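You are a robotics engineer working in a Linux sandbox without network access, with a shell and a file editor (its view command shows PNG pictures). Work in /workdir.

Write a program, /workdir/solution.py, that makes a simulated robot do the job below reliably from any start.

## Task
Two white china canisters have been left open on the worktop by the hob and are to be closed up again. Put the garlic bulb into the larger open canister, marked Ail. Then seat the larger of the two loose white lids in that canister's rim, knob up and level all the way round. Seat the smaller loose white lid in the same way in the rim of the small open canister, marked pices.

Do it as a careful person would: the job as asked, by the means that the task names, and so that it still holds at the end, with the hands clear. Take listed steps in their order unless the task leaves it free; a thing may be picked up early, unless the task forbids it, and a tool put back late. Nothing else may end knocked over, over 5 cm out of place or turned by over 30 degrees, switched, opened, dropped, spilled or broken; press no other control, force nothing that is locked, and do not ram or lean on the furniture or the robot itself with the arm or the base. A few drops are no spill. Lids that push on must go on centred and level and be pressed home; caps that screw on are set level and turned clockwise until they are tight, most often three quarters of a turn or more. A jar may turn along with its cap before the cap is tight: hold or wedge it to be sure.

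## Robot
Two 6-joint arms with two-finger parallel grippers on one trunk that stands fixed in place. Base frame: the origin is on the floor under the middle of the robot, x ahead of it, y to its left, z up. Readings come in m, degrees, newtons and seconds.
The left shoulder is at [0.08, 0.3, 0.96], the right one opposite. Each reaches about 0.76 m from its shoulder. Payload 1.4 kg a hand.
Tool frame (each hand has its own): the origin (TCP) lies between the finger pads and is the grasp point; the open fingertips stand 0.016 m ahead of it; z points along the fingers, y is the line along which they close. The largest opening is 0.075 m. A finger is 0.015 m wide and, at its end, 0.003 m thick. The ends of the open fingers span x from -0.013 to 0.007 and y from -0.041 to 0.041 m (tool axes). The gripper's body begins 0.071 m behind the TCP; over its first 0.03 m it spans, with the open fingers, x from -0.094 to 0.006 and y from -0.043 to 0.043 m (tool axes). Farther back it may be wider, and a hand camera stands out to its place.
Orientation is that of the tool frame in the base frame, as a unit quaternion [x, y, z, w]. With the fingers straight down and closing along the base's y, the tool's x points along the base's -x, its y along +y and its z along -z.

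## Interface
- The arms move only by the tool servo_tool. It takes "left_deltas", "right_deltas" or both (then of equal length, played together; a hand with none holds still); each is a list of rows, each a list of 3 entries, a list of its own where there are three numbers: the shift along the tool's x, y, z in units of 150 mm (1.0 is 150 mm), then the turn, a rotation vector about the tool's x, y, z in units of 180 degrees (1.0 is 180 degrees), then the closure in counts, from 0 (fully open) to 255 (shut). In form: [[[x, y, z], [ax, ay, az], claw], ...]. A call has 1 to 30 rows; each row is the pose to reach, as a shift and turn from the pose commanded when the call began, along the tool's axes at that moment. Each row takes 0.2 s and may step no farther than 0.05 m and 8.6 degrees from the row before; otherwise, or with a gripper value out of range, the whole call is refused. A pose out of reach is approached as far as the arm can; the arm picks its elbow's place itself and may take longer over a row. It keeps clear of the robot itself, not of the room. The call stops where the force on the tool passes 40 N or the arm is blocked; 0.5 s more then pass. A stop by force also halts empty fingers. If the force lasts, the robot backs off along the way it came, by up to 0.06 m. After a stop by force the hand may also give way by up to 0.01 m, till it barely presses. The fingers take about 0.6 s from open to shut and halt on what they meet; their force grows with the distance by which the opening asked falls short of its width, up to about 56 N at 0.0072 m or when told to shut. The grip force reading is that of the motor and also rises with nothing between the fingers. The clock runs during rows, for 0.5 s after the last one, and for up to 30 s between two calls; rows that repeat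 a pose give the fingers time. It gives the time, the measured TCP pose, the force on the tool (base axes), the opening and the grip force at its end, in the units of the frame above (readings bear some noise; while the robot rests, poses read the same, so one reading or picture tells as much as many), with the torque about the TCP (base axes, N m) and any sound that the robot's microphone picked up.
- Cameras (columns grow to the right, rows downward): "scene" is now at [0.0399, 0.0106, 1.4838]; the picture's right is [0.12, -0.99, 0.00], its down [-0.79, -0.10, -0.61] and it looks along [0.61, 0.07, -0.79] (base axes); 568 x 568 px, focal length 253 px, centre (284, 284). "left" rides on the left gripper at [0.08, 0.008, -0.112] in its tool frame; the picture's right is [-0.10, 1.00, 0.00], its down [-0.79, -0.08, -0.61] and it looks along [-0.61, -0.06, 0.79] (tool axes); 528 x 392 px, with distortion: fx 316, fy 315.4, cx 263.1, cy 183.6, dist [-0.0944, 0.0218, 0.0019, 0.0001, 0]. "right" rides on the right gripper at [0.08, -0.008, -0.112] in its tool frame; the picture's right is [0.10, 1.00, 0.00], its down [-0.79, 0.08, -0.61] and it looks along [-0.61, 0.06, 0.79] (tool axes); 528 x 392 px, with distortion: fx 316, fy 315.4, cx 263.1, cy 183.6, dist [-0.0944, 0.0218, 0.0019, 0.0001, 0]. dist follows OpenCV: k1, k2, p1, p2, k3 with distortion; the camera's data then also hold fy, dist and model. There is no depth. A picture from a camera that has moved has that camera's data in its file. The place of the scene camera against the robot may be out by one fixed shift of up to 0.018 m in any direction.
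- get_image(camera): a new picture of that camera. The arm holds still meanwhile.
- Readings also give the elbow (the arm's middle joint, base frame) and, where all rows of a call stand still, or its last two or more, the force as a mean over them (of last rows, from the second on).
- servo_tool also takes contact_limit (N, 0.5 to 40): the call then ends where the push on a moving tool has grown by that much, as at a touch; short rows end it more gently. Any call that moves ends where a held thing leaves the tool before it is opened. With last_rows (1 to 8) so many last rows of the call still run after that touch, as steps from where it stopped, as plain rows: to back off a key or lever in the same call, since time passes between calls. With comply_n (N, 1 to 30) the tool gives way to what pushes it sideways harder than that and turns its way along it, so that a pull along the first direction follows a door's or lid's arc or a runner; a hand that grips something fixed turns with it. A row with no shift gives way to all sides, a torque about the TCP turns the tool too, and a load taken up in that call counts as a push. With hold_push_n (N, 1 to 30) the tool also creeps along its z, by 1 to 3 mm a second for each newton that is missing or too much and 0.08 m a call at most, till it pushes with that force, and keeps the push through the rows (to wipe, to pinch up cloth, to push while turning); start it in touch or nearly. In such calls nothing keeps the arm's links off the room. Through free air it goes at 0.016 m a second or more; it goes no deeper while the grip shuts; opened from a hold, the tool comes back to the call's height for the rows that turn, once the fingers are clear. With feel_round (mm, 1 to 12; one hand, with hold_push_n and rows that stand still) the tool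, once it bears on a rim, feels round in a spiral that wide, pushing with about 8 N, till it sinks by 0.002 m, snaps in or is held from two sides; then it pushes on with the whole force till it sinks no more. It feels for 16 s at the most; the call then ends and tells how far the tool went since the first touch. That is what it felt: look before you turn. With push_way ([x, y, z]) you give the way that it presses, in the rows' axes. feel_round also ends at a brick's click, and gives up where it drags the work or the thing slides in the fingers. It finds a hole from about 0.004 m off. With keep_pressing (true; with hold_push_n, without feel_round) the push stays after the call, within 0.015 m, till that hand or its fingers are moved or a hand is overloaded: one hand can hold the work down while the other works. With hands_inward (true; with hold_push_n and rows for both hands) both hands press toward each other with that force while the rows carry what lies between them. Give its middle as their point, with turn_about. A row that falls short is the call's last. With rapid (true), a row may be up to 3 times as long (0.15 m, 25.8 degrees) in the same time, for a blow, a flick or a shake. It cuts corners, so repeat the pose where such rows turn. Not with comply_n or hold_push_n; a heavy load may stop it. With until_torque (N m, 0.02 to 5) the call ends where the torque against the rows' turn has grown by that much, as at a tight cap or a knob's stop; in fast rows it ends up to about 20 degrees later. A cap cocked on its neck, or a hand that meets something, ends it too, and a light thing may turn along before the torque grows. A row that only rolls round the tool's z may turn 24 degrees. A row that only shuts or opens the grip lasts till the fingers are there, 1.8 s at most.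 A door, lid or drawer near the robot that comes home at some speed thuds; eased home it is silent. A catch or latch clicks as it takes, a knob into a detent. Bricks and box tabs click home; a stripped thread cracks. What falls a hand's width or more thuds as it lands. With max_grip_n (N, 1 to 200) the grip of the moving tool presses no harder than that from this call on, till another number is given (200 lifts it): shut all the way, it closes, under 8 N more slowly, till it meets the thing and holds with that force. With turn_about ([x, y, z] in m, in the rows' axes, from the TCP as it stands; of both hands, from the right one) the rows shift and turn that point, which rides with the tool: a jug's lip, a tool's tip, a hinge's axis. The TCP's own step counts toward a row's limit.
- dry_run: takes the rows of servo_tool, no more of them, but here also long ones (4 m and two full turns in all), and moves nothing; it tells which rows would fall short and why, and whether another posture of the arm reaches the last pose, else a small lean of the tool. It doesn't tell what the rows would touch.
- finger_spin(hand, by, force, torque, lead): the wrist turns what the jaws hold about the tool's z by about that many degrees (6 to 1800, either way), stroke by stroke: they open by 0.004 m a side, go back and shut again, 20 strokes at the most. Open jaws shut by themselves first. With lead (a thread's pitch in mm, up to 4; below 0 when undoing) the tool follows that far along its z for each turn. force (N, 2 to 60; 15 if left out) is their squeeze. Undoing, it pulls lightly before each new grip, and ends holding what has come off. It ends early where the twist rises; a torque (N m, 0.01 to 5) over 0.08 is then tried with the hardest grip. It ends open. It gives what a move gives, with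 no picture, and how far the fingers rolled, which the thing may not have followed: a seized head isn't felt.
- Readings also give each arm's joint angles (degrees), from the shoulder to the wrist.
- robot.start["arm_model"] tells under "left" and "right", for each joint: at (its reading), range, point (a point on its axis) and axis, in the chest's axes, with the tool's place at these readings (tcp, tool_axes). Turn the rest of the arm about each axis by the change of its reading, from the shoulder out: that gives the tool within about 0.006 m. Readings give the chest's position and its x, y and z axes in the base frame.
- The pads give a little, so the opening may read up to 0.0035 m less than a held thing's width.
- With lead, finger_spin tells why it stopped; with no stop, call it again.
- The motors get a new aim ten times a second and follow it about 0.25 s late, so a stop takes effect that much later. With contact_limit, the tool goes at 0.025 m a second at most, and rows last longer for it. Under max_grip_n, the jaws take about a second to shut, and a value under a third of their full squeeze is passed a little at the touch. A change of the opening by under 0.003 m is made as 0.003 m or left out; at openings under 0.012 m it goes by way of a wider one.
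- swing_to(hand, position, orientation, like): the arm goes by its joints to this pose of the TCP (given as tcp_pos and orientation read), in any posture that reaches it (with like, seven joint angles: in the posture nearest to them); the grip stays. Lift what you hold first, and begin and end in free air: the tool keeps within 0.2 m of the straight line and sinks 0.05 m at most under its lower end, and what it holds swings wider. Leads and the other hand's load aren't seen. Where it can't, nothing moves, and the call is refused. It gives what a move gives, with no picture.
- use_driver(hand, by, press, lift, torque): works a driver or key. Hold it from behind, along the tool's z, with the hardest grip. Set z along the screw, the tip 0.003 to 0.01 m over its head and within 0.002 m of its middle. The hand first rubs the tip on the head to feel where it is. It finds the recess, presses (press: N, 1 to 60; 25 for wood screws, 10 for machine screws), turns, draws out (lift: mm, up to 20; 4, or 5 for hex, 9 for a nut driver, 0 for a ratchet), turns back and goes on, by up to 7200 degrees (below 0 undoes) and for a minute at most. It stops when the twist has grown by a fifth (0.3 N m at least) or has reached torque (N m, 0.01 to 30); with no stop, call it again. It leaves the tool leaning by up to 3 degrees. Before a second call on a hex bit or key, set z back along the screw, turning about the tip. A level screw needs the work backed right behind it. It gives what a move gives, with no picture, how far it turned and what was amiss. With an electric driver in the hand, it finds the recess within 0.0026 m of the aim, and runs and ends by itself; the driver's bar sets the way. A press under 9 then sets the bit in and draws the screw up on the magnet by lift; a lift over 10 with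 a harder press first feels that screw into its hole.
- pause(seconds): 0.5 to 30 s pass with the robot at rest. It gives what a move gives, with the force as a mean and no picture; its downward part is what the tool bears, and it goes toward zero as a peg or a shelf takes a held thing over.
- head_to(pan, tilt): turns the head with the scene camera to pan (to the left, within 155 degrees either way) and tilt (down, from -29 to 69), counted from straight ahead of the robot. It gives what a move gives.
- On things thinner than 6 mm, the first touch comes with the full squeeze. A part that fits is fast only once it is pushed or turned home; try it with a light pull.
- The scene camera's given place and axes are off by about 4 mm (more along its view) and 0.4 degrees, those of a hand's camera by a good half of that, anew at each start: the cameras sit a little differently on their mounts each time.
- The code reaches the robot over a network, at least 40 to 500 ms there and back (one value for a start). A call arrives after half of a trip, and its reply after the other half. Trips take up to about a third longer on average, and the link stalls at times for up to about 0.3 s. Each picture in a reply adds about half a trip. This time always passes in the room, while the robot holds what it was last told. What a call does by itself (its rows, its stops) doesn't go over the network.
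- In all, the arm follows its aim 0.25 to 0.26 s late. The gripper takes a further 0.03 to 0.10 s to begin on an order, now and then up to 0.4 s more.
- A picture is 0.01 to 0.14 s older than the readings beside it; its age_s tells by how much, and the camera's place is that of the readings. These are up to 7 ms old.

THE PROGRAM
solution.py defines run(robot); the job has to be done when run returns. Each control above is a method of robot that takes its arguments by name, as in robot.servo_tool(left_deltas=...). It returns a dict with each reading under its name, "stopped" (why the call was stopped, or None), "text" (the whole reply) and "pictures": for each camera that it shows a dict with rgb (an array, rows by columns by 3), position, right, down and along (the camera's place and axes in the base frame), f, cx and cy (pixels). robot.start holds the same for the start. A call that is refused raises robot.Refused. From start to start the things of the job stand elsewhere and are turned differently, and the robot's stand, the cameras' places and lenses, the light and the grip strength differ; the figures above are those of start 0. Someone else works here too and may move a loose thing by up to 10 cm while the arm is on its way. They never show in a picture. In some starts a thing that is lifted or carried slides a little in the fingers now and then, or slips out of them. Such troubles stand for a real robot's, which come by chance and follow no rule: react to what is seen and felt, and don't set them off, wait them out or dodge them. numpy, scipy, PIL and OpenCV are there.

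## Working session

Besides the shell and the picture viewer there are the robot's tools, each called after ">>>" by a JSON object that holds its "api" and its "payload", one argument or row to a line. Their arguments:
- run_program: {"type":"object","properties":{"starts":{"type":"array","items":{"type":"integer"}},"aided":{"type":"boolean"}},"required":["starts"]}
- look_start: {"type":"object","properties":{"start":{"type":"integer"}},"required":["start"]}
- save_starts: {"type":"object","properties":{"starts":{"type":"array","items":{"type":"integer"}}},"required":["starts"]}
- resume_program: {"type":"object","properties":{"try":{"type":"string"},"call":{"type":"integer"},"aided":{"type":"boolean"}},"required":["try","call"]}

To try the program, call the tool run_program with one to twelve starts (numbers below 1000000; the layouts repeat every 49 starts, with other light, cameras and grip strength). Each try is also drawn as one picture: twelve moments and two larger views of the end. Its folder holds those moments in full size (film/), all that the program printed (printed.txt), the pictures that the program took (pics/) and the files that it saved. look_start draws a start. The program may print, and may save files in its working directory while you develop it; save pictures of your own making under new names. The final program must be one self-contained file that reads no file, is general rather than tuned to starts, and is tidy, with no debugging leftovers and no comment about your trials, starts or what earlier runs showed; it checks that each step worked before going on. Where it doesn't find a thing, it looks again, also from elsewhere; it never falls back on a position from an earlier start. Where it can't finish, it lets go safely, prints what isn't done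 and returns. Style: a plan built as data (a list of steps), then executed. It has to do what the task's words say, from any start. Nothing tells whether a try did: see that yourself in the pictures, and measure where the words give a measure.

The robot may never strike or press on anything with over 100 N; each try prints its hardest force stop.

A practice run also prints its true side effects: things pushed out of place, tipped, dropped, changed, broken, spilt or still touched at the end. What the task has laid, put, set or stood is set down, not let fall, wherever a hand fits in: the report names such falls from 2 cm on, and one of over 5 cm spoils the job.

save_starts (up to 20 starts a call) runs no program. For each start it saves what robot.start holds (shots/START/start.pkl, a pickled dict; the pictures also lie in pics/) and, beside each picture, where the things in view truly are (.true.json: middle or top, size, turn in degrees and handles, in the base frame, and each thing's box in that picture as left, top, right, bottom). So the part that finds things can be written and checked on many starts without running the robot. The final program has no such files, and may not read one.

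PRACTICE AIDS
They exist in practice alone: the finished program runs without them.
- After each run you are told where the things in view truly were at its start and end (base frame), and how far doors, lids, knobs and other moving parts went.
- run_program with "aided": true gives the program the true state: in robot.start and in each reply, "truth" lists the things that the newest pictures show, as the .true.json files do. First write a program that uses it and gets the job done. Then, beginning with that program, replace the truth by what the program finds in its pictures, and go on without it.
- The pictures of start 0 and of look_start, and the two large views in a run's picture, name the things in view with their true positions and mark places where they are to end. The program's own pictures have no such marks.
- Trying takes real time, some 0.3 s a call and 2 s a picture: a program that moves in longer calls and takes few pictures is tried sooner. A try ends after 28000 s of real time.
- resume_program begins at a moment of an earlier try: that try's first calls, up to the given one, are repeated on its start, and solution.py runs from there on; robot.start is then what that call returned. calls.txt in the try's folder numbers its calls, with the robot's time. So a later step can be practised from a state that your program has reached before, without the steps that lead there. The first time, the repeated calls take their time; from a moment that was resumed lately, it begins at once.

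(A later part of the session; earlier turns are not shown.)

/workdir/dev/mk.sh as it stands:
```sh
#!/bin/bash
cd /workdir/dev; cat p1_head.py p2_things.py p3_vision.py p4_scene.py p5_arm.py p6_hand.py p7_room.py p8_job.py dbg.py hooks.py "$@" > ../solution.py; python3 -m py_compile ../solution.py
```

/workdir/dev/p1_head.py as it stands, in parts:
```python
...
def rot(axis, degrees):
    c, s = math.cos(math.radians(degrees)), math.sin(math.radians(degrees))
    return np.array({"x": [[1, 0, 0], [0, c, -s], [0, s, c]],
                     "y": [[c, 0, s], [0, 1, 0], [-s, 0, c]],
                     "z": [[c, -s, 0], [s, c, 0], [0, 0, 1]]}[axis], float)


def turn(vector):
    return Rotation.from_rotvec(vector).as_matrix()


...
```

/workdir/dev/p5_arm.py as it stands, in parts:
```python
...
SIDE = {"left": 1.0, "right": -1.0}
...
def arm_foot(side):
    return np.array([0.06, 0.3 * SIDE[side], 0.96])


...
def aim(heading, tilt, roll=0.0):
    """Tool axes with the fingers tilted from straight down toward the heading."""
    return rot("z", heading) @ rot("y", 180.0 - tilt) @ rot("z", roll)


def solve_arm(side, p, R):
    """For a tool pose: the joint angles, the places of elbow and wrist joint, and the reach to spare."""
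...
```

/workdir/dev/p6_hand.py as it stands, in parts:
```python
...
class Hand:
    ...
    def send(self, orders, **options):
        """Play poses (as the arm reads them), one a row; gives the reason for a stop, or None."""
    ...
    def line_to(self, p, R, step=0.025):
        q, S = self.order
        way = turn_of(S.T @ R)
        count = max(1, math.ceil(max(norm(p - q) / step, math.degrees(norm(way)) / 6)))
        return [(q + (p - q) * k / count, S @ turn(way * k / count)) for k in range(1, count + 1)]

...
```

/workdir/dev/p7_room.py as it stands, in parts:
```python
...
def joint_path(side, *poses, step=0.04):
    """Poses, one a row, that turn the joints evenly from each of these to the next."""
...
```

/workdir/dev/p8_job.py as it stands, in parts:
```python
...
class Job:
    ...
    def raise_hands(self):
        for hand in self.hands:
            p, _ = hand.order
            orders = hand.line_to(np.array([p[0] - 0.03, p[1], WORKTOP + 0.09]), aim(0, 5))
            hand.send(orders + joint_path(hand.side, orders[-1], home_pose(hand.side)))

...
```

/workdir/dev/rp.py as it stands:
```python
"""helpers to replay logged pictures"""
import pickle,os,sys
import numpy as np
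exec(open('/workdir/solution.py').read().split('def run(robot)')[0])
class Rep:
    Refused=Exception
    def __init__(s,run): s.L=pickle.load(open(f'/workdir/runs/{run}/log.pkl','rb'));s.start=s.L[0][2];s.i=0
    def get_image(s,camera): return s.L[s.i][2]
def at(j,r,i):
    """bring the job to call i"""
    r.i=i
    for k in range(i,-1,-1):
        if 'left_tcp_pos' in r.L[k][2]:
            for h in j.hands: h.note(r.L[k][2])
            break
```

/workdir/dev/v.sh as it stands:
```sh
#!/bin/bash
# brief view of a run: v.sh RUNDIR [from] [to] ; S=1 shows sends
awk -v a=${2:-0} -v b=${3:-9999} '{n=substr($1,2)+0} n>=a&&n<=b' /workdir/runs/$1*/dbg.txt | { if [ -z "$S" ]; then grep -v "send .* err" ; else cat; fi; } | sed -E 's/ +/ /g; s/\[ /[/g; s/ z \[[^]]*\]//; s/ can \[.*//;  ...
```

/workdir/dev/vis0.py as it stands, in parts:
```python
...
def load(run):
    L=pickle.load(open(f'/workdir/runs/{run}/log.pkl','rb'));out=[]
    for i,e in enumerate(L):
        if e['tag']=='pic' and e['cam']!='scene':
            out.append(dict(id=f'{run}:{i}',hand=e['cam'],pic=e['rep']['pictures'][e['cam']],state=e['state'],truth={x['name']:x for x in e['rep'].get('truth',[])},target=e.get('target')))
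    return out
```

```bash
cd /workdir; S=1 W=170 dev/v.sh 013_start24 19 100
```

```text
[19 42s] send left 8 err [-1.2 2.7 -5.3] 0.8deg spare 6 q4 -10 F [-15.8 8.9 -3.9] op 55.2 
[20 43s] send left 2 err [-1.2 2.2 -1.9] 0.5deg spare 7 q4 -11 F [-9.9 6.2 -1.9] op 55.2 
[21 44s] send left 2 err [0.3 0.7 -11.4] 1.5deg spare 8 q4 -12 F [5. -1.7 0.4] op 55.2 
[22 44s] look left lc?:0.77/0.09 shift [18.6 9.6 -14.4] tilt 87 LOAD 0.80 1.00 grip [-2.9 0.2 2.6] lean 34.3 yaw -29 TRUE [0.717, -0.076, 1.053] yaw -88 tilt 37
[22 44s] TROUBLE the left hand doesn't see the large canister where it was
[23 46s] send left 4 err [1.8 -0.4 -13.8] 1.7deg spare 13 q4 -9 F [9.6 -4.6 1.8] op 55.2 
[24 52s] send left 27 err [1.8 -0.4 -0.4] 0.3deg spare 125 q4 64 F [3.1 0.1 2.9] op 55.2 
[25 52s] survey lc(720,-67,42)0.82 sc(737,105,38)0.90 ll(495,43,14)0.98 sl(554,178,10)0.99 gg(330,350,10)0.87 sc(885,-92,0)0.61
[25 52s] PUT [-29.1 88. ] tilt now 35
[26 58s] send left 23 err [-0. 2.3 0.5] 0.4deg spare 17 q4 34 F [2. -0.9 3.4] op 55.2 
[27 58s] look left lc:0.95/0.34 sc:0.78/0.30 sc:0.84/0.43 shift [18.7 9.6 -14.8] tilt 56 LOAD 0.80 1.00 grip [-2.9 0.2 2.6] lean 3.1 yaw -29 TRUE [0.603, -0.009, 1.083] y
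[28 61s] send left 8 err [0. 3.2 8.3] 0.7deg spare 8 q4 -12 F [-15.8 9. -3.2] op 55.2 
[29 62s] send left 2 err [2.6 1.9 -16.4] 2.1deg spare 9 q4 -12 F [-2.2 1.1 -1. ] op 55.2 
[30 64s] send left 3 err [4.7 0.3 -26.1] 2.6deg spare 9 q4 -13 F [10.2 -6.2 0.4] op 55.2 
[31 64s] look left lc:0.52/0.19 shift [22.6 7.3 -31.7] tilt 86 LOAD 0.80 1.00 grip [-2.9 0.2 2.6] lean 33.6 yaw -30 TRUE [0.718, -0.076, 1.052] yaw -89 tilt 37
[32 66s] send left 2 err [3.5 -0.4 -11.9] 1.6deg spare 14 q4 -17 F [12.5 -7.4 3.1] op 55.2 
[33 67s] send left 2 err [3.1 -1. -21.7] 2.4deg spare 17 q4 -18 F [10.3 -6.1 -0.7] op 55.2 
[34 68s] send left 2 err [2.4 -1.1 -24.1] 2.4deg spare 15 q4 -18 F [-9.2 5.6 -3.8] op 55.2 
[35 68s] look left lc?:0.45/0.17 shift [22.6 7.3 -31.7] tilt 88 LOAD 0.80 1.00 grip [-2.9 0.2 2.6] lean 35.3 yaw -29 TRUE [0.715, -0.076, 1.062] yaw -88 tilt 39
[35 68s] TROUBLE the left hand doesn't see the large canister where it was
[36 70s] send left 4 err [3.5 -1.8 -11.6] 1.1deg spare 19 q4 -14 F [7. -3.9 1.5] op 55.2 
[37 76s] send left 27 err [1.7 -0.2 -1.4] 0.3deg spare 110 q4 67 F [2.2 0.5 2.6] op 55.2 
[38 76s] survey lc(720,-67,42)0.82 sc(736,106,38)0.90 ll(495,43,14)0.98 sl(554,178,10)0.99 gg(330,350,11)0.87 sc(885,-92,0)0.61
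[38 76s] PUT [-29.1 88. ] tilt now 35
[39 82s] send left 23 err [-1.7 3.6 -0.1] 0.5deg spare 12 q4 37 F [-7.2 3.9 -4.5] op 55.2 
[40 82s] look left lc:0.82/0.48 sc:0.79/0.20 sc:0.90/0.63 shift [17.3 10.7 -15.5] tilt 57 LOAD 0.80 1.00 grip [-2.9 0.2 2.6] lean 4.4 yaw -28 TRUE [0.599, -0.007, 1.102] 
[41 86s] send left 8 err [-2.9 4.1 16.5] 1.9deg spare 5 q4 -9 F [-14.4 9.1 -2.4] op 55.2 
[42 87s] send left 2 err [-1. 2.9 -3. ] 0.6deg spare 5 q4 -8 F [-10.1 6.8 -1.7] op 55.2 
[43 88s] send left 2 err [1.2 0.4 -22. ] 2.6deg spare 6 q4 -10 F [9.8 -5.9 0.2] op 55.2 
[44 88s] look left lc:0.63/0.17 shift [12.4 10.6 -21.9] tilt 86 LOAD 0.80 1.00 grip [-2.9 0.2 2.6] lean 33.4 yaw -29 TRUE [0.716, -0.077, 1.042] yaw -88 tilt 35
[45 90s] send left 2 err [-2. 1.9 -2.9] 1.0deg spare 4 q4 -11 F [-10.2 5.3 -4.6] op 55.2 
[46 91s] send left 2 err [-2. 0. -4.6] 0.7deg spare 5 q4 -11 F [4.2 -3.2 0. ] op 55.2 
[47 91s] look left lc:0.71/0.13 shift [11.9 10.3 -21.4] tilt 88 LOAD 0.80 1.00 grip [-2.9 0.2 2.6] lean 35.6 yaw -29 TRUE [0.718, -0.079, 1.047] yaw -89 tilt 37
[48 93s] send left 3 err [-0.8 -3.3 -5.7] 0.3deg spare 10 q4 -16 F [7.3 -5.1 0.9] op 55.2 
[49 94s] send left 2 err [-0.8 -5.1 -6.5] 0.4deg spare 12 q4 -17 F [11.3 -8.2 1.8] op 55.2 
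[50 96s] send left 3 err [-0.6 -4.2 -6.7] 0.3deg spare 12 q4 -17 F [6.1 -3.8 0.1] op 67.3 
[51 97s] send left 4 err [-1.8 -3.3 -7.5] 0.4deg spare 7 q4 -8 F [-0.2 -0.2 -1.3] op 67.3 
[52 104s] send left 27 err [3.5 -0.7 0.8] 0.6deg spare 115 q4 65 F [1.2 0.2 2.8] op 75.0 
[53 104s] survey lc(721,-66,42)0.82 sc(736,106,38)0.90 ll(495,43,14)0.98 sl(554,178,10)0.99 sc(886,-93,0)0.61
[54 104s] survey lc(721,-66,42)0.82 sc(736,106,38)0.90 ll(495,43,14)0.98 sl(554,178,10)0.99 sc(886,-93,0)0.61
[54 104s] PLAN large lid cost 8.2 right h 0.029 way [74.2 56. ] off bearing 36 off axis -30 None
[55 111s] send right 22 err [0.4 -3.4 3.1] 0.8deg spare 124 q4 21 F [-3.8 -1.1 -0.6] op 75.0 
[56 111s] look right sc:0.79/1.00 ll?:0.13/0.82 sl?:0.16/0.39 shift [-7. -6. -23.1] tilt 58 
[56 111s] TROUBLE the right hand doesn't see the large lid where it was
[57 113s] send right 3 err [0.4 -3.3 3.1] 0.6deg spare 124 q4 21 F [-3.9 -1.8 -0.7] op 75.0 
[58 115s] send right 4 err [0.5 -1. -7.2] 1.0deg spare 119 q4 28 F [-1. 0.3 -2. ] op 75.0 
[59 120s] send right 22 err [1.6 2.1 -1.6] 0.9deg spare 97 q4 74 F [0.8 -0.1 0.5] op 75.0 
[60 120s] survey lc(721,-66,42)0.82 sc(736,106,38)0.90 ll(573,-11,13)0.99 sl(554,178,10)0.99 sc(886,-93,0)0.61
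[60 120s] PLAN large lid cost 10.2 right h 0.029 way [-0.6 59. ] off bearing -30 off axis -14 None
[61 126s] send right 21 err [-2. -3.2 1.2] 0.7deg spare 74 q4 34 F [-4.1 -3.8 -2.3] op 75.0 
[62 126s] look right lc:0.74/0.61 sc:0.81/0.76 ll:0.97/0.95 sl:0.97/0.57 sc:0.69/0.18 shift [1.8 4.9 -1.2] tilt 48 
[63 129s] send right 4 err [0. 1.8 9.9] 0.8deg spare 96 q4 9 F [-0.4 -0.1 1.5] op 75.0 
[64 129s] look right lc:0.86/0.69 sc:0.77/0.85 ll:0.93/0.78 shift [0.7 6.1 -1.1] tilt 60 
[65 131s] send right 4 err [-4.8 -0.6 7. ] 0.7deg spare 90 q4 6 F [-5.3 -3. 0.8] op 48.0 
[66 132s] send right 2 err [-2.1 0.2 5.6] 0.8deg spare 85 q4 7 F [-8.5 -5.6 0.1] op 48.0 
[67 134s] send right 2 err [1. 0.2 4.3] 1.0deg spare 86 q4 7 F [0.6 0.4 0.9] op 48.0 
[68 135s] send right 2 err [3.2 1.7 3.2] 1.1deg spare 88 q4 8 F [3.5 2.2 1. ] op 48.0 
[69 136s] send right 2 err [4. 2.1 2. ] 1.1deg spare 90 q4 8 F [5. 3.7 1.3] op 48.0 
[70 136s] look right lc:0.94/0.39 sc:0.87/0.45 ll:0.84/0.59 shift [0.7 5.3 -0.8] tilt 59 
[71 140s] send right 5 err [3.6 2.4 2.3] 1.1deg spare 90 q4 8 F [3.3 2.4 0.6] op 16.7 {'max_grip_n': 25}
[72 142s] send right 4 err [-0.6 -0.3 -14.7] 1.9deg spare 80 q4 15 F [-0.5 0. -1.7] op 16.7 
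[73 142s] look right lc:0.77/0.53 sc:0.85/0.78 shift [1.6 5.4 -1.4] tilt 57 LOAD 0.87 0.79 grip [-1.4 0.2 0.5] lean 2.5 yaw 11 TRUE [0.564, -0.028, 0.941] yaw -169 tilt 3
[73 142s] PUT [30. 72.] tilt now 57
[74 146s] send right 15 err [-2.2 0.6 -1.3] 0.8deg spare 38 q4 38 F [-7.3 -1.4 -5. ] op 16.7 
[75 146s] look right lc:0.82/0.54 sc:0.84/1.00 sc:0.86/0.34 shift [1.7 4. 2.3] tilt 55 LOAD 0.84 0.79 grip [-1.5 0.1 0.7] lean 2.9 yaw 40 TRUE [0.594, -0.142, 1.081] yaw 
[75 146s] PUT [32.2 72. ] tilt now 55
[76 149s] send right 8 err [1.4 -4.1 -5.7] 1.1deg spare 3 q4 23 F [-0.7 0.4 0.1] op 16.7 
[77 150s] send right 2 err [3.9 -4.4 -16.8] 1.7deg spare 5 q4 22 F [6.5 1. 0. ] op 16.7 
[78 150s] look right lc:0.64/0.13 sc:0.93/0.30 sc:0.95/0.35 shift [-1. 1.9 -3. ] tilt 72 LOAD 0.86 0.79 grip [-1.1 0.1 0.1] lean 13.3 yaw 44 TRUE [0.718, -0.082, 1.049] y
[78 150s] REL est [-4.6 -6.9 24.9] lean 13.3 dyaw 2 TRUE [-2. -6. 26.5] lean 12 dyaw 3
[79 152s] send right 2 err [2.2 -3.5 -15.4] 1.9deg spare 6 q4 21 F [-1.3 -1.4 -3.2] op 16.7 
[80 154s] send right 2 err [2. -2.1 -16.9] 2.2deg spare 7 q4 19 F [7.3 1. 1.8] op 16.7 
[81 155s] send right 2 err [1.5 -1.1 -18.7] 2.3deg spare 8 q4 18 F [1.5 0.3 -1.4] op 16.7 
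[82 156s] send right 2 err [1.3 -0.8 -19.7] 2.2deg spare 7 q4 19 F [-2. -0.2 -3. ] op 16.7 
[83 156s] look right lc:0.56/0.13 sc:0.93/0.33 sc:0.92/0.35 shift [-1.3 2. -2.4] tilt 72 LOAD 0.86 0.79 grip [-1.2 0. 0.2] lean 13.7 yaw 44 TRUE [0.717, -0.076, 1.046] ya
[83 156s] REL est [-5.8 -2.2 22.8] lean 13.7 dyaw 2 TRUE [-3. 0. 23.5] lean 12 dyaw 3
[84 158s] send right 2 err [0.3 -0.6 -12.1] 1.7deg spare 7 q4 19 F [2.1 0.8 -0.5] op 16.7 
[85 159s] send right 2 err [-0.4 0.1 -11.6] 1.7deg spare 8 q4 18 F [3.6 2. 0.5] op 16.7 
[86 160s] send right 2 err [-0. 1.1 -16.3] 2.0deg spare 12 q4 15 F [10.4 2.4 2.3] op 16.7 
[87 161s] send right 2 err [0.2 1.7 -19.2] 2.4deg spare 11 q4 15 F [14.9 5.2 2.4] op 16.7 
[88 161s] look right sc:0.87/0.37 sc:0.94/0.28 shift [-1.7 2.8 -3. ] tilt 72 LOAD 0.81 0.79 grip [-1.9 0.6 1.3] lean 10.7 yaw 42 TRUE [0.717, -0.075, 1.031] yaw -135 tilt
[88 161s] REL est [-5.1 -1.1 7.5] lean 10.7 dyaw 0 TRUE [-3. 1. 8.5] lean 9 dyaw 4
[89 163s] send right 3 err [0.2 1.7 -19. ] 2.3deg spare 11 q4 15 F [9.4 1.7 2. ] op 17.0 {'max_grip_n': 3}
[90 163s] look right lc?:0.54/0.05 sc:0.84/0.37 sc:0.94/0.27 shift [-1.8 2.9 -2.9] tilt 72 LOAD 0.82 0.79 grip [-2.1 0.2 1.4] lean 11.1 yaw 39 TRUE [0.717, -0.075, 1.032]
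[90 163s] REL est [-4.6 -1. 8.4] lean 11.1 dyaw -3 TRUE [-3. 1. 9.5] lean 10 dyaw 5
[91 165s] send right 2 err [-3.5 0.1 1. ] 0.7deg spare 9 q4 15 F [-8.6 -2.5 -2.6] op 17.0 
[92 167s] send right 3 err [-2.5 0.4 3.2] 0.3deg spare 9 q4 15 F [-8.6 -2. -2.1] op 17.0 
[93 168s] send right 2 err [-1. 0.6 5.2] 0.4deg spare 9 q4 15 F [-6.7 -2.9 -2.3] op 17.0 
[94 168s] look right lc?:0.51/0.08 sc:0.90/0.27 sc:0.93/0.27 shift [-1.9 2.8 -2.3] tilt 72 LOAD 0.25 0.84 grip [-2.1 0.2 1.4] lean 11.6 yaw 39 TRUE [0.725, -0.075, 1.025]
[94 168s] REL est [3.9 0.8 1.7] lean 11.6 dyaw -3 TRUE [5. 1. 2.5] lean 5 dyaw 8
[95 170s] send right 3 err [0.8 0.5 0.5] 0.6deg spare 9 q4 15 F [4.2 0.4 2. ] op 48.0 
[96 172s] send right 4 err [2.5 2.1 -8.8] 1.0deg spare 35 q4 9 F [9. 3.4 2.3] op 48.0 
[97 172s] look right lc?:0.81/0.09 sc:0.82/0.55 ll:0.86/0.54 sc:0.96/0.31 shift [-2.1 3. -2. ] tilt 71 
[97 172s] REL est [3.6 -0.7 -1.1] lean 0.5 dyaw 1 TRUE [6. 2. -0.5] lean 0 dyaw 8
[98 178s] send right 21 err [4.6 0.9 0.8] 0.6deg spare 121 q4 67 F [0.4 -1.3 0.6] op 75.0 
[99 178s] survey lc(720,-66,42)0.82 sc(736,106,38)0.90 sl(553,177,12)0.99 sc(887,-93,-0)0.61
[99 178s] PLAN small lid cost 6.4 left h 0.029 way [-38.1 56. ] off bearing -24 off axis 40 None
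[100 182s] send left 14 err [2.2 1.9 6.1] 0.9deg spare 151 q4 17 F [0.3 0.5 2.1] op 75.0 
```

```bash
cd /workdir; cat > /tmp/jerr.py <<'E'
exec(open('/workdir/dev/rp.py').read());os.chdir('/tmp')
def seq(run):
    r=Rep(run);O={s:(np.array(r.start[s+'_tcp_pos']),Rotation.from_quat(r.start[s+'_orientation']).as_matrix()) for s in SIDE}
    for i,(name,k,rep) in enumerate(r.L):
        if name!='servo_tool': continue
        for s in SIDE:
            rows=k.get(s+'_deltas')
            if not rows: continue
            p,R=O[s];path=[(p+R@np.array(d)*.15,R@turn(np.array(a)*np.pi)) for d,a,c in rows]
            rd=np.array(rep[s+'_tcp_pos']),Rotation.from_quat(rep[s+'_orientation']).as_matrix()
            O[s]=rd if rep['stopped'] or 'out of reach' in rep['text'] else path[-1]
            yield i,s,[(p,R)]+path,rd,rep
if __name__=='__main__':
    a,b=int(sys.argv[2]),int(sys.argv[3]);last={}
    for i,s,path,rd,rep in seq(sys.argv[1]):
        qo=solve_arm(s,*path[-1])[0];qr=solve_arm(s,*rd)[0];q0=solve_arm(s,*path[0])[0]
        if a<=i<=b: print(i,s[0],len(path)-1,'q',qr[1:4],'dord',(qo-q0)[:4],'dread',(qr-last.get(s,qr))[:4],'err',(qr-qo)[:5],'J',np.array(rep[s+'_joint angles'])[[1,3,4]])
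        last[s]=qr
E
python3 /tmp/jerr.py 013_start24 16 50 | sed -E 's/ +/ /g';  python3 /tmp/jerr.py 013_start24 63 96 | sed -E 's/ +/ /g'
```

```text
17 l 21 q [41.20886362 39.99302388 38.92893592] dord [-29.28373673 -1.73834767 -20.21840119 19.53610242] dread [-29.0566915 -3.83278437 -18.04692045 18.37558076] err [ 0.33444588 -1.16296071 3.06289843 -1.34316143 -0.20488268] J [41.1 40.2 38.8]
19 l 8 q [ 61.76800706 35.20213963 -11.18732925] dord [ -0.7238078 20.91394943 -5.14691884 -50.30365078] dread [ -0.89380726 20.55914344 -4.79088425 -50.11626518] err [ 0.16444642 -1.51776669 3.41893302 -1.15577583 -0.09709893] J [ 61.8 35.3 -11.4]
20 l 2 q [ 61.83200592 34.47404657 -11.5032589 ] dord [ 0.11067809 -0.25085214 0.42313245 -0.91229737] dread [ 0.04064983 0.06399887 -0.72809306 -0.31592965] err [ 0.09441815 -1.20291569 2.26770751 -0.55940811 -0.03486064] J [ 61.8 34.5 -11.4]
21 l 2 q [ 62.58651463 34.78585506 -11.35238001] dord [ 0.07026683 -0.37289279 1.26427662 -0.65145665] dread [-0.00209159 0.75450871 0.31180849 0.15087889] err [ 0.02205973 -0.07551418 1.31523938 0.24292744 0.06412219] J [ 62.5 35. -11.5]
23 l 4 q [55.57024144 39.36587225 -8.73989997] dord [-0.06346458 -7.7723879 5.61253455 2.15979074] dread [-0.09745743 -7.0162732 4.58001719 2.61248004] err [-0.01193312 0.68060052 0.28272202 0.69561673 0.17603953] J [55.5 39.5 -8.9]
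24 l 27 q [-20.59415546 95.12463516 63.42110173] dord [ 39.7126063 -75.69146234 56.00826656 73.17297908] dread [ 39.68434804 -76.1643969 55.75876292 72.1610017 ] err [-0.04019139 0.20766597 0.03321838 -0.31636065 -0.22786861] J [-20.5 95. 63.5]
26 l 23 q [39.64933564 43.07955513 34.53850495] dord [-39.82682994 60.51039493 -51.80311163 -29.69777386] dread [-39.64007459 60.2434911 -52.04508003 -28.88259678] err [ 0.14656396 -0.05923786 -0.20875002 0.49881644 0.16619877] J [39.7 43. 34.6]
28 l 8 q [ 61.85772608 33.9034669 -11.55382105] dord [ 0.11896923 22.84197636 -9.42027817 -45.62924607] dread [ 0.20155996 22.20839044 -9.17608823 -46.092326 ] err [ 0.22915469 -0.69282378 0.03543992 0.03573651 -0.03180177] J [ 61.9 33.9 -11.6]
29 l 2 q [ 63.29912846 35.06898299 -10.49984199] dord [-0.07330483 -0.20211949 1.33603021 -0.21316443] dread [-0.048992 1.44140238 1.16551609 1.05397906] err [ 0.25346752 0.95069809 -0.1350742 1.30287999 -0.13815041] J [ 63.2 35.3 -10.7]
30 l 3 q [ 62.76634041 34.85989694 -12.04205146] dord [-0.02872312 -1.32132535 -0.4550089 -0.96428172] dread [-0.07113648 -0.53278806 -0.20908605 -1.54220946] err [ 0.21105415 1.73923538 0.11084865 0.72495225 -0.05660315] J [ 62.9 34.5 -11.8]
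32 l 2 q [ 59.15560799 38.92680275 -15.35754825] dord [-0.02223156 -3.31118821 5.61473164 -4.0614541 ] dread [-0.04616867 -3.61073242 4.0669058 -3.31549679] err [ 0.18711705 1.43969118 -1.43697718 1.47090956 -0.42044982] J [ 59.1 39. -15.5]
33 l 2 q [ 58.81310524 43.07833161 -17.06604359] dord [ 0.08149448 -0.37641388 2.85740799 -1.28333159] dread [-0.03919392 -0.34250275 4.15152886 -1.70849534] err [ 0.06642865 1.47360231 -0.14285632 1.04574581 -0.05719645] J [ 58.9 43. -17.1]
34 l 2 q [ 58.54601581 42.75653009 -17.36241598] dord [ 0.12830752 0.1464422 -1.62657272 0.57612211] dread [ 0.00243634 -0.26708943 -0.32180152 -0.2963724 ] err [-0.05944253 1.06007068 1.16191489 0.1732513 0.39238882] J [ 58.6 42.8 -17.4]
36 l 4 q [ 52.03140383 44.16501513 -13.53748527] dord [-0.06487561 -6.79682766 3.44801331 3.34869857] dread [-0.0449593 -6.51461198 1.40848504 3.82493071] err [-0.03952623 1.34228636 -0.87761338 0.64948345 0.2908126 ] J [ 52. 44.2 -13.7]
37 l 27 q [-19.69824172 90.51210274 66.05704217] dord [ 40.53214289 -70.48964946 45.12030207 80.73520371] dread [ 40.29112462 -71.72964555 46.34708761 79.59452744] err [-0.28054449 0.10229027 0.34917216 -0.49119282 0.24895737] J [-19.6 90.4 66.1]
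39 l 23 q [39.40365971 39.55312031 37.35018431] dord [-40.69095381 59.98539935 -51.65253235 -29.32655695] dread [-40.18888002 59.10190143 -50.95898243 -28.70685786] err [ 0.2215293 -0.78120765 1.04272207 0.12850627 -0.00134936] J [39.5 39.5 37.4]
41 l 8 q [ 62.02828869 32.74350702 -11.71362138] dord [ 1.67118253e-02 2.45767421e+01 -9.12635513e+00 -4.64463803e+01] dread [ -0.08678358 22.62462898 -6.80961329 -49.06380569] err [ 0.1180339 -2.73332073 3.35946391 -2.48891917 0.25184704] J [ 62.1 32.6 -11.6]
42 l 2 q [63.77071538 33.06135844 -9.06392019] dord [0.08442531 0.48484386 0.61441199 1.21597253] dread [0.10791979 1.7424267 0.31785141 2.64970119] err [ 0.14152837 -1.4757379 3.06290334 -1.05519051 0.07937312] J [63.7 33.2 -9.2]
43 l 2 q [64.10467466 32.63988324 -9.33172287] dord [-0.02388272 -1.48044396 0.74853408 -1.66390277] dread [-0.09461387 0.33395928 -0.42147519 -0.26780267] err [7.07972239e-02 3.38665344e-01 1.89289406e+00 3.40909584e-01
 2.00692364e-04] J [64. 32.9 -9.6]
45 l 2 q [ 63.30258442 32.10230473 -11.63427009] dord [ 0.3213529 1.28760308 -1.90304184 -1.30117165] dread [ 0.25467917 -0.80209024 -0.53757851 -2.30254722] err [ 0.0041235 -1.75102798 3.2583574 -0.66046599 0.05622722] J [ 63.2 32.3 -11.7]
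46 l 2 q [ 64.59942614 32.94908637 -12.25437585] dord [ 0.0981603 0.74674099 1.34058485 -0.37551381] dread [ 0.0089174 1.29684172 0.84678163 -0.62010576] err [-0.0851194 -1.20092725 2.76455417 -0.90505794 -0.01334411] J [ 64.7 32.8 -12.2]
48 l 3 q [ 65.67502287 36.02375749 -16.50268175] dord [ 0.2874757 -0.59197466 5.65728019 -4.71755819] dread [ 0.12978884 1.07559673 3.07467112 -4.2483059 ] err [-0.24280626 0.46664414 0.1819451 -0.43580564 -0.01170523] J [ 65.7 36. -16.4]
49 l 2 q [ 64.32136112 38.31973732 -17.09011765] dord [ 0.16154261 -1.80111036 2.82106977 -0.50705964] dread [ 0.03460948 -1.35366175 2.29597983 -0.58743591] err [-0.3697394 0.91409276 -0.34314484 -0.51618191 0.07228515] J [ 64.3 38.3 -17. ]
50 l 3 q [ 64.17762167 38.62460867 -17.23073556] dord [0. 0. 0. 0.] dread [ 0.05857019 -0.14373945 0.30487135 -0.14061791] err [-0.31116921 0.77035331 -0.03827349 -0.65679982 0.08897209] J [ 64.2 38.6 -17.1]
63 r 4 q [31.44061177 83.97002226 10.26146381] dord [ -3.09707806 2.65138532 8.88347355 -24.68480732] dread [ -2.84012305 2.38278645 7.93011032 -24.62399776] err [ 0.03927932 -0.644119 -1.01246102 1.11089936 0.34604753] J [31.4 84. 10.2]
65 r 4 q [36.93679964 84.10004918 5.5963195 ] dord [-2.19365148 6.50904255 -2.42452532 -3.12996541] dread [-1.88155289 5.49618787 0.13002692 -4.66514431] err [ 0.35137791 -1.65697367 1.54209122 -0.42427954 -0.52818224] J [37. 84. 5.8]
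66 r 2 q [38.45294797 81.40788912 6.58742326] dord [-0.31316698 0.89547517 -2.12351573 1.24620785] dread [-0.42973309 1.51614833 -2.69216006 0.99110376] err [ 0.2348118 -1.03630051 0.97344688 -0.67938363 -0.40881646] J [38.5 81.3 6.7]
67 r 2 q [38.4371204 81.38083356 6.66689055] dord [ 0.10747109 -0.63840552 0.63157149 0.2070855 ] dread [-0.06691498 -0.01582758 -0.02705556 0.07946729] err [ 0.06042573 -0.41372257 0.31481983 -0.80700184 -0.39322705] J [38.4 81.3 6.7]
68 r 2 q [38.40725048 81.40480454 6.67205521] dord [ 0.17604837 -0.618585 0.6460206 0.13647292] dread [ 0.16571788 -0.02986992 0.02397099 0.00516467] err [ 0.05009525 0.17499252 -0.30722978 -0.93831009 -0.36237663] J [38.4 81.4 6.7]
69 r 2 q [38.05030075 81.95136557 6.58473731] dord [ 0.01021048 -0.58589823 0.61213205 0.13890285] dread [-0.02189043 -0.35694973 0.54656102 -0.0873179 ] err [ 0.01799434 0.40394102 -0.3728008 -1.16453083 -0.28127027] J [38.1 81.9 6.6]
71 r 5 q [37.98514151 81.94447251 6.71293376] dord [0. 0. 0. 0.] dread [ 0.02446465 -0.06515925 -0.00689305 0.12819645] err [ 0.04245899 0.33878177 -0.37969386 -1.03633438 -0.24036486] J [37.9 82.1 6.5]
72 r 4 q [36.05823115 77.89875304 15.69780335] dord [ 0.06871764 -3.20263741 -4.09657076 7.32461567] dread [ 0.06405543 -1.92691036 -4.04571947 8.98486958] err [ 0.03779678 1.61450882 -0.32884257 0.62391953 -0.11772936] J [36. 78. 15.6]
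74 r 15 q [29.12067758 57.89086209 38.13726341] dord [-23.04016114 -5.17768828 -20.47520123 22.57361533] dread [-22.77259504 -6.93755357 -20.00789094 22.43946006] err [ 0.30536287 -0.14535647 0.13846771 0.48976427 -0.76039895] J [29.1 57.9 38.1]
76 r 8 q [58.03235332 26.33694403 24.07626498] dord [ 2.31138278 28.18985298 -30.88360819 -14.40314342] dread [ 1.79100851 28.91167575 -31.55391806 -14.06099842] err [-0.2150114 0.5764663 -0.53184216 0.83190926 -0.48674835] J [58. 26.4 24. ]
77 r 2 q [57.21818891 29.24419767 22.33966131] dord [ 0.4769117 -1.88738367 3.0264358 -1.61406642] dread [ 0.29632296 -0.81416441 2.90725364 -1.73660367] err [-0.39560013 1.64968556 -0.65102432 0.70937201 -0.06099034] J [57.3 29.1 22.5]
79 r 2 q [57.33546894 28.91333053 22.61972985] dord [ 0.34727446 -0.0627113 0.6192343 -0.80419231] dread [ 0.40728207 0.11728002 -0.33086713 0.28006853] err [-0.33559252 1.82967688 -1.60112575 1.79363285 0.13915845] J [57.4 28.9 22.6]
80 r 2 q [56.94776465 30.56515389 21.2334122 ] dord [-0.04896224 -0.81918226 2.34957281 -1.92320051] dread [ 0.00926566 -0.38770429 1.65182336 -1.38631764] err [-0.27736461 2.26115485 -2.2988752 2.33051571 0.35440642] J [56.9 30.6 21.2]
81 r 2 q [56.07376681 32.46053823 20.02159577] dord [-0.05921778 -0.44221394 0.72175049 -0.55151477] dread [ 0.12402886 -0.87399784 1.89538434 -1.21181643] err [-0.09411797 1.82937095 -1.12524135 1.67021405 -0.07374948] J [55.9 32.9 19.7]
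82 r 2 q [55.74361583 33.11133513 19.42701655] dord [-0.18541838 0.34874529 -1.00144311 0.56417662] dread [-0.0661378 -0.33015098 0.6507969 -0.59457922] err [ 0.02516262 1.15047467 0.52699865 0.51145821 -0.50709702] J [55.9 32.8 19.7]
84 r 2 q [55.8660145 31.98745546 19.95825649] dord [-0.18493947 0.35826718 -0.23978754 -0.0499104 ] dread [-0.14671251 0.12239867 -1.12387967 0.53123994] err [ 0.06338958 0.91460616 -0.35709349 1.09260855 -0.53297252] J [55.9 31.9 20. ]
85 r 2 q [55.69611808 33.59085731 19.07053902] dord [-0.01225883 -0.18080163 1.74648494 -1.0457388 ] dread [-0.01353516 -0.16989642 1.60340185 -0.88771747] err [ 0.06211324 0.92551138 -0.50017658 1.25062989 -0.24858822] J [55.8 33.4 19.2]
86 r 2 q [54.84848383 38.27703365 15.47112996] dord [ 2.76992971e-03 -1.12082718e+00 4.32627146e+00 -3.23134044e+00] dread [ 0.04408444 -0.84763425 4.68617635 -3.59940906] err [ 0.10342775 1.1987043 -0.14027169 0.88256126 -0.15076297] J [55. 37.9 15.7]
87 r 2 q [54.9227479 37.7207892 15.95625469] dord [-0.0423657 -0.20331565 -0.48541665 0.42211822] dread [-0.03702088 0.07426407 -0.55624445 0.48512473] err [ 0.10877257 1.47628403 -0.21109948 0.94556778 -0.02047178] J [54.9 37.7 15.9]
89 r 3 q [54.84903311 37.87332655 15.80981902] dord [0. 0. 0. 0.] dread [-0.00730087 -0.07371478 0.15253735 -0.14643568] err [ 0.1014717 1.40256924 -0.05856214 0.7991321 0.03401578] J [54.8 38. 15.7]
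91 r 2 q [55.34477205 35.78006599 15.82407233] dord [ 0.10815854 2.61620741 -2.75624041 0.09512278] dread [ 0.04726939 0.49573893 -2.09326056 0.01425332] err [ 0.04058255 -0.71789923 0.60441771 0.71826263 0.14380124] J [55.5 35.5 16.1]
92 r 3 q [57.10163496 35.98112011 14.72865423] dord [ 0.04393548 1.83092702 0.08395484 -0.49717597] dread [ 0.0272344 1.75686291 0.20105412 -1.09541811] err [ 0.02388147 -0.79196334 0.72151699 0.1200205 0.2012539 ] J [57.2 35.7 15. ]
93 r 2 q [57.8355939 34.38656255 15.91065536] dord [ 0.01592621 0.03594434 -0.02330008 0.54161514] dread [-0.00537505 0.73395894 -1.59455756 1.18200114] err [ 0.00258022 -0.09394875 -0.84974049 0.76040649 0.30044125] J [57.9 34.3 16. ]
95 r 3 q [57.6459868 36.15044675 13.95184144] dord [0. 0. 0. 0.] dread [-1.42503690e-03 -1.89607098e-01 1.76388420e+00 -1.95881392e+00] err [ 1.15518141e-03 -2.83555845e-01 9.14143706e-01 -1.19840743e+00
 6.62001602e-02] J [57.8 35.8 14.2]
96 r 4 q [44.53463197 55.12977648 9.6143321 ] dord [ -0.27195995 -14.88628036 21.24389881 -6.33563356] dread [ -0.15473192 -13.11135483 18.97932973 -4.33750934] err [ 1.18383215e-01 1.49136969e+00 -1.35042537e+00 7.99716788e-01
 1.99222243e-04] J [44.5 55.2 9.6]
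```

```bash
cd /workdir; python3 - <<'E'
import pickle
s=pickle.load(open('shots/18/start.pkl','rb'))
for j in s['arm_model']['left']['joints'] if isinstance(s['arm_model']['left'],dict) and 'joints' in s['arm_model']['left'] else [s['arm_model']['left']]: print(j)
E
cat > dev/x1.py <<'E'
def run(robot):
    job=Job(robot);job.raise_hands();h=job.hands[0]
    out=rot('z',80)[:,0]
    def P(r,z): return np.r_[(arm_foot('left')+r*out)[:2],z]
    def rep(tag):
        e=(h.read[0]-h.order[0])*1000;q,_,sp=solve_arm('left',*h.order);qr=solve_arm('left',*h.read)[0]
        print('%s z%.0f er %.1f ez %.1f'%(tag,h.order[0][2]*1000,e@out,e[2]),'dq',np.round((qr-q)[1:4],1).tolist(),'sp %.0f F %.0f %.0f'%(sp*1000,h.force@out,h.force[2]),file=f)
    f=open('x.txt','w')
    for r,t in ((.70,75),(.62,60)):
        R=aim(80,t)
        h.send(joint_path('left',h.order,(P(r-.08,1.1),aim(80,t-10))));rep('far')
        h.send(joint_path('left',h.order,(P(r,1.08),R)));rep('arrive')
        h.send([h.order]*5);rep('hold')
        z=1.08
        for d in [-.005]*7+[.005]*7:
            z+=d;h.send([(P(r,z),R)]*2);rep('step')
        for d,n in ((-.02,8),(-.02,8),(-.01,8),(.02,8),(.03,8),(-.02,1),(-.02,1),(-.01,1),(.05,2)):
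            z+=d;h.send(h.line_to(P(r,z),R,abs(d)/n+1e-6));rep('ramp%d'%n)
        for d in (-.005,-.005,.005,.005,.005,-.005):
            r+=d;h.send([(P(r,z),R)]*2);rep('rad')
    f.close()
E
dev/mk.sh x1.py
```

```text
{'at': [-0.34, 7.83, 0.0, 118.21, 53.67, 90.2, -0.27], 'range': [[-148.0, 173.0], [-88.0, 118.0], [0.0, 0.0], [2.0, 175.0], [-88.0, 88.0], [2.0, 178.0], [-118.0, 118.0]], 'point': [[0.06, 0.3, -0.0409], [0.08, 0.3001, 0.0], [0.08, 0.3001, 0.0], [0.116, 0.3003, 0.2615], [0.3494, 0.3017, 0.1659], [0.3893, 0.3019, 0.0921], [0.3499, 0.3018, 0.0566]], 'axis': [[0.0, 0.0, -1.0], [-0.0059, 1.0, 0.0], [0.0, 0.0, 0.0], [-0.0059, 1.0, 0.0], [-0.0059, 1.0, 0.0], [1.0, 0.0059, 0.0052], [-0.0052, -0.0035, 1.0]], 'slides': [False, False, False, False, False, False, False], 'tcp': [0.3066, 0.3022, -0.0746], 'tool_axes': [[-1.0, -0.0012, -0.0052], [-0.0013, 1.0, 0.0035], [0.0052, 0.0035, -1.0]]}
```

>>> {"api": "run_program", "payload": {
  "starts": [18]
}}

```text
start 18: the program crashed; ended at 4 s after 1 calls; force stops 0; side effects: none; picture: runs/014_start18/film.png
truly, at the start (base frame, m): garlic bulb middle [0.49, 0.228, 0.926], turned -153.0 degrees; garlic canister middle [0.574, -0.027, 0.955], turned -68.0 degrees; garlic canister lid middle [0.445, 0.049, 0.918], turned -45.0 degrees; spice canister lid middle [0.383, 0.14, 0.918], turned -179.0 degrees; spice canister middle [0.602, 0.148, 0.944], turned 84.0 degrees; dishwasher program dial middle [0.459, -0.102, 0.777], turned to 0.0 degrees (shut 0.0, open 240.0); dishwasher power button middle [0.423, -0.053, 0.771], slid to -0.0 (shut 0.0, open 0.002); dishwasher start button middle [0.664, -0.294, 0.771], slid to -0.0 (shut 0.0, open 0.002); salt canister middle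 [0.75, -0.071, 0.955], turned -135.0 degrees; salt canister lid middle [0.75, -0.071, 1.022], turned -135.0 degrees
truly, at the end (base frame, m): garlic bulb middle [0.49, 0.228, 0.926], turned -153.0 degrees; garlic canister middle [0.574, -0.027, 0.955], turned -68.0 degrees; garlic canister lid middle [0.445, 0.049, 0.918], turned -45.0 degrees; spice canister lid middle [0.383, 0.14, 0.918], turned -179.0 degrees; spice canister middle [0.602, 0.148, 0.944], turned 84.0 degrees; dishwasher program dial middle [0.459, -0.102, 0.777], turned to 0.0 degrees (shut 0.0, open 240.0); dishwasher power button middle [0.423, -0.053, 0.771], slid to -0.0 (shut 0.0, open 0.002); dishwasher start button middle [0.664, -0.294, 0.771], slid to -0.0 (shut 0.0, open 0.002); salt canister middle [0.75, -0.071, 0.955], turned -135.0 degrees; salt canister lid middle [0.75, -0.071, 1.022], turned -135.0 degrees
truly, parts that move: dishwasher program dial turns from 0 (shut) to 240 (open) degrees: 0 at the start, 0 to 0 on the way, 0 at the end; dishwasher power button slides from 0 (shut) to 2 (open) mm: -0 at the start, -0 to -0 on the way, -0 at the end; dishwasher start button slides from 0 (shut) to 2 (open) mm: -0 at the start, -0 to -0 on the way, -0 at the end
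Traceback (most recent call last):
  File "solution.py", line 1202, in run
    job=Job(robot);job.raise_hands();h=job.hands[0]
                   ~~~~~~~~~~~~~~~^^
  File "solution.py", line 893, in raise_hands
    hand.send(orders + joint_path(hand.side, orders[-1], home_pose(hand.side)))
    ~~~~~~~~~^^^^^^^^^^^^^^^^^^^^^^^^^^^^^^^^^^^^^^^^^^^^^^^^^^^^^^^^^^^^^^^^^^
  File "solution.py", line 1163, in g
    if after: after(self,r,*a,**k)
              ~~~~~^^^^^^^^^^^^^^^
  File "solution.py", line 1170, in _sent
    G.say('  send',h.side,len(orders),(r or '')[:70],'err',(h.read[0]-orders[-1][0])*1000,'%.1fdeg'%angle_between(h.read[1],orders[-1][1]),'spare %.0f q4 %.0f'%(sp*1000,q[3]),'F',h.force,'op %.1f'%(h.opening*1000),k or '')
    ^
NameError: name 'G' is not defined
```

```bash
cd /workdir; sed -i 's/^def run(robot):/def _run(robot):/' dev/x1.py; dev/mk.sh x1.py
```

```text
(no output)
```

>>> {"api": "run_program", "payload": {
  "starts": [18],
  "aided": true
}}

```text
start 18: the program ran to its end; ended at 101 s after 67 calls; force stops 0; side effects: none; picture: runs/015_start18/film.png
truly, at the start (base frame, m): garlic bulb middle [0.49, 0.228, 0.926], turned -153.0 degrees; garlic canister middle [0.574, -0.027, 0.955], turned -68.0 degrees; garlic canister lid middle [0.445, 0.049, 0.918], turned -45.0 degrees; spice canister lid middle [0.383, 0.14, 0.918], turned -179.0 degrees; spice canister middle [0.602, 0.148, 0.944], turned 84.0 degrees; dishwasher program dial middle [0.459, -0.102, 0.777], turned to 0.0 degrees (shut 0.0, open 240.0); dishwasher power button middle [0.423, -0.053, 0.771], slid to -0.0 (shut 0.0, open 0.002); dishwasher start button middle [0.664, -0.294, 0.771], slid to -0.0 (shut 0.0, open 0.002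); salt canister middle [0.75, -0.071, 0.955], turned -135.0 degrees; salt canister lid middle [0.75, -0.071, 1.022], turned -135.0 degrees
truly, at the end (base frame, m): garlic bulb middle [0.49, 0.228, 0.926], turned -153.0 degrees; garlic canister middle [0.574, -0.027, 0.955], turned -68.0 degrees; garlic canister lid middle [0.445, 0.049, 0.918], turned -45.0 degrees; spice canister lid middle [0.383, 0.14, 0.918], turned -179.0 degrees; spice canister middle [0.602, 0.148, 0.944], turned 84.0 degrees; dishwasher program dial middle [0.459, -0.102, 0.777], turned to 0.0 degrees (shut 0.0, open 240.0)
truly, parts that move: dishwasher program dial turns from 0 (shut) to 240 (open) degrees: 0 at the start, 0 to 0 on the way, 0 at the end; dishwasher power button slides from 0 (shut) to 2 (open) mm: -0 at the start, -0 to -0 on the way, -0 at the end; dishwasher start button slides from 0 (shut) to 2 (open) mm: -0 at the start, -0 to -0 on the way, -0 at the end
```

```bash
cd /workdir; cat runs/015*/x.txt
```

```text
far z1100 er -1.5 ez 5.7 dq [-0.1, -1.0, 0.9] sp 26 F -5 -2
arrive z1080 er -0.7 ez 6.3 dq [0.0, -1.2, 0.7] sp 5 F -14 -4
hold z1080 er -0.7 ez 6.6 dq [0.1, -1.4, 0.8] sp 5 F -9 -2
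step z1075 er 1.3 ez -7.8 dq [1.3, -1.6, 1.3] sp 7 F 7 2
step z1070 er 1.8 ez -15.5 dq [1.4, -0.3, 0.5] sp 9 F 10 2
step z1065 er 1.8 ez -12.6 dq [1.0, 0.0, -0.0] sp 11 F 9 3
step z1060 er 2.5 ez -10.1 dq [1.6, -1.5, 0.9] sp 13 F 8 2
step z1055 er 2.6 ez -13.3 dq [1.8, -1.4, 1.0] sp 15 F 10 2
step z1050 er 1.9 ez -11.5 dq [1.5, -1.1, 0.9] sp 17 F 10 2
step z1045 er 1.9 ez -11.7 dq [1.4, -1.1, 0.8] sp 19 F 8 1
step z1050 er 1.5 ez -14.0 dq [1.1, 0.0, 0.0] sp 17 F 3 -1
step z1055 er 1.4 ez -9.9 dq [0.8, 0.1, -0.1] sp 15 F -2 -2
step z1060 er 1.0 ez -2.5 dq [0.3, 0.1, -0.3] sp 13 F -4 -2
step z1065 er 0.3 ez 7.2 dq [-0.3, -0.3, -0.3] sp 11 F -7 -3
step z1070 er -0.7 ez 6.3 dq [-0.5, 0.2, -0.3] sp 9 F -8 -3
step z1075 er -0.9 ez 7.8 dq [-0.9, 0.6, -0.7] sp 7 F -9 -3
step z1080 er -0.9 ez 6.9 dq [-0.8, 0.6, -0.6] sp 5 F -8 -3
ramp8 z1060 er 0.9 ez -11.3 dq [1.0, -0.3, 0.5] sp 13 F 13 2
ramp8 z1040 er 2.0 ez -11.2 dq [1.5, -1.2, 1.0] sp 21 F 9 2
ramp8 z1030 er 1.7 ez -11.1 dq [1.3, -0.7, 0.5] sp 25 F 9 1
ramp8 z1050 er 1.1 ez -4.7 dq [0.4, 0.2, -0.4] sp 17 F -6 -2
ramp8 z1080 er -0.9 ez 8.0 dq [-0.5, -0.2, -0.1] sp 5 F -15 -4
ramp1 z1060 er 1.0 ez -21.0 dq [1.6, -0.2, 0.9] sp 13 F 5 -0
ramp1 z1040 er 2.0 ez -9.9 dq [1.4, -1.1, 0.7] sp 21 F 13 2
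ramp1 z1030 er 1.0 ez -13.5 dq [1.2, -0.3, 0.5] sp 25 F 11 1
ramp2 z1080 er 0.4 ez 13.4 dq [0.1, -2.0, 0.3] sp 5 F -13 -5
rad z1080 er 2.8 ez -17.4 dq [2.1, -1.6, 1.3] sp 9 F 9 1
rad z1080 er 2.3 ez -8.7 dq [1.3, -1.2, 0.7] sp 14 F 9 2
rad z1080 er -1.4 ez 7.6 dq [-0.8, 0.4, -0.3] sp 9 F -6 -2
rad z1080 er -0.5 ez 7.6 dq [-0.3, -0.5, 0.0] sp 5 F -7 -3
rad z1080 er -0.7 ez 4.9 dq [-0.8, 0.9, -0.6] sp 0 F -5 -1
rad z1080 er 2.1 ez -16.4 dq [2.0, -1.5, 1.3] sp 5 F 16 2
far z1100 er 4.3 ez -4.1 dq [0.7, -0.0, -0.8] sp 26 F 8 4
arrive z1080 er -3.3 ez 6.3 dq [-0.6, -0.4, 0.9] sp 18 F -9 -5
hold z1080 er -2.8 ez 5.3 dq [-0.5, -0.3, 0.7] sp 18 F -7 -2
step z1075 er -0.7 ez 1.5 dq [0.1, -0.6, 0.7] sp 20 F -0 0
step z1070 er 0.3 ez -4.3 dq [0.8, -0.9, 1.0] sp 23 F 5 3
step z1065 er 1.8 ez -5.2 dq [1.2, -1.4, 1.0] sp 26 F 7 3
step z1060 er 1.3 ez -10.6 dq [1.5, -1.2, 1.2] sp 28 F 7 2
step z1055 er 1.5 ez -8.3 dq [1.3, -1.1, 1.0] sp 31 F 8 2
step z1050 er 1.5 ez -9.1 dq [1.3, -0.9, 0.8] sp 34 F 7 3
step z1045 er 1.1 ez -7.1 dq [1.2, -1.1, 1.0] sp 36 F 13 3
step z1050 er 0.7 ez -9.2 dq [0.9, -0.3, 0.4] sp 34 F 0 -2
step z1055 er 1.0 ez -5.0 dq [0.7, -0.5, 0.4] sp 31 F -5 -4
step z1060 er 0.3 ez -4.0 dq [0.3, 0.1, 0.0] sp 28 F -4 -3
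step z1065 er 0.1 ez 1.8 dq [-0.2, 0.2, -0.3] sp 26 F -5 -3
step z1070 er -0.9 ez 4.3 dq [-0.6, 0.4, -0.3] sp 23 F -8 -4
step z1075 er -0.9 ez 4.5 dq [-0.7, 0.6, -0.6] sp 20 F -8 -3
step z1080 er -1.3 ez 5.0 dq [-0.8, 0.7, -0.5] sp 18 F -8 -4
ramp8 z1060 er 1.4 ez -9.2 dq [1.3, -1.0, 0.9] sp 28 F 9 3
ramp8 z1040 er 1.5 ez -8.9 dq [1.2, -0.8, 0.6] sp 39 F 13 4
ramp8 z1030 er 1.7 ez -8.4 dq [1.3, -1.0, 0.8] sp 44 F 7 1
ramp8 z1050 er 1.2 ez -3.7 dq [0.5, -0.3, 0.1] sp 34 F 4 -0
ramp8 z1080 er -0.6 ez 4.8 dq [-0.6, 0.3, -0.4] sp 18 F -9 -5
ramp1 z1060 er 1.9 ez -11.2 dq [1.7, -1.3, 1.2] sp 28 F 14 4
ramp1 z1040 er 2.1 ez -8.0 dq [1.5, -1.4, 1.1] sp 39 F 14 4
ramp1 z1030 er 1.6 ez -9.6 dq [1.5, -1.2, 1.1] sp 44 F 10 2
ramp2 z1080 er 0.5 ez 9.5 dq [-0.2, -1.1, 0.2] sp 18 F -12 -5
rad z1080 er 2.2 ez -8.9 dq [1.4, -1.0, 0.8] sp 22 F 8 3
rad z1080 er 1.8 ez -8.9 dq [1.3, -0.9, 0.8] sp 26 F 7 3
rad z1080 er -1.3 ez 2.2 dq [-0.2, -0.2, 0.4] sp 22 F -6 -2
rad z1080 er -1.7 ez 5.2 dq [-0.9, 0.7, -0.4] sp 18 F -8 -4
rad z1080 er -1.1 ez 5.3 dq [-0.4, -0.2, 0.2] sp 13 F -15 -7
rad z1080 er 1.5 ez -12.8 dq [1.5, -0.8, 0.9] sp 18 F 8 2
```

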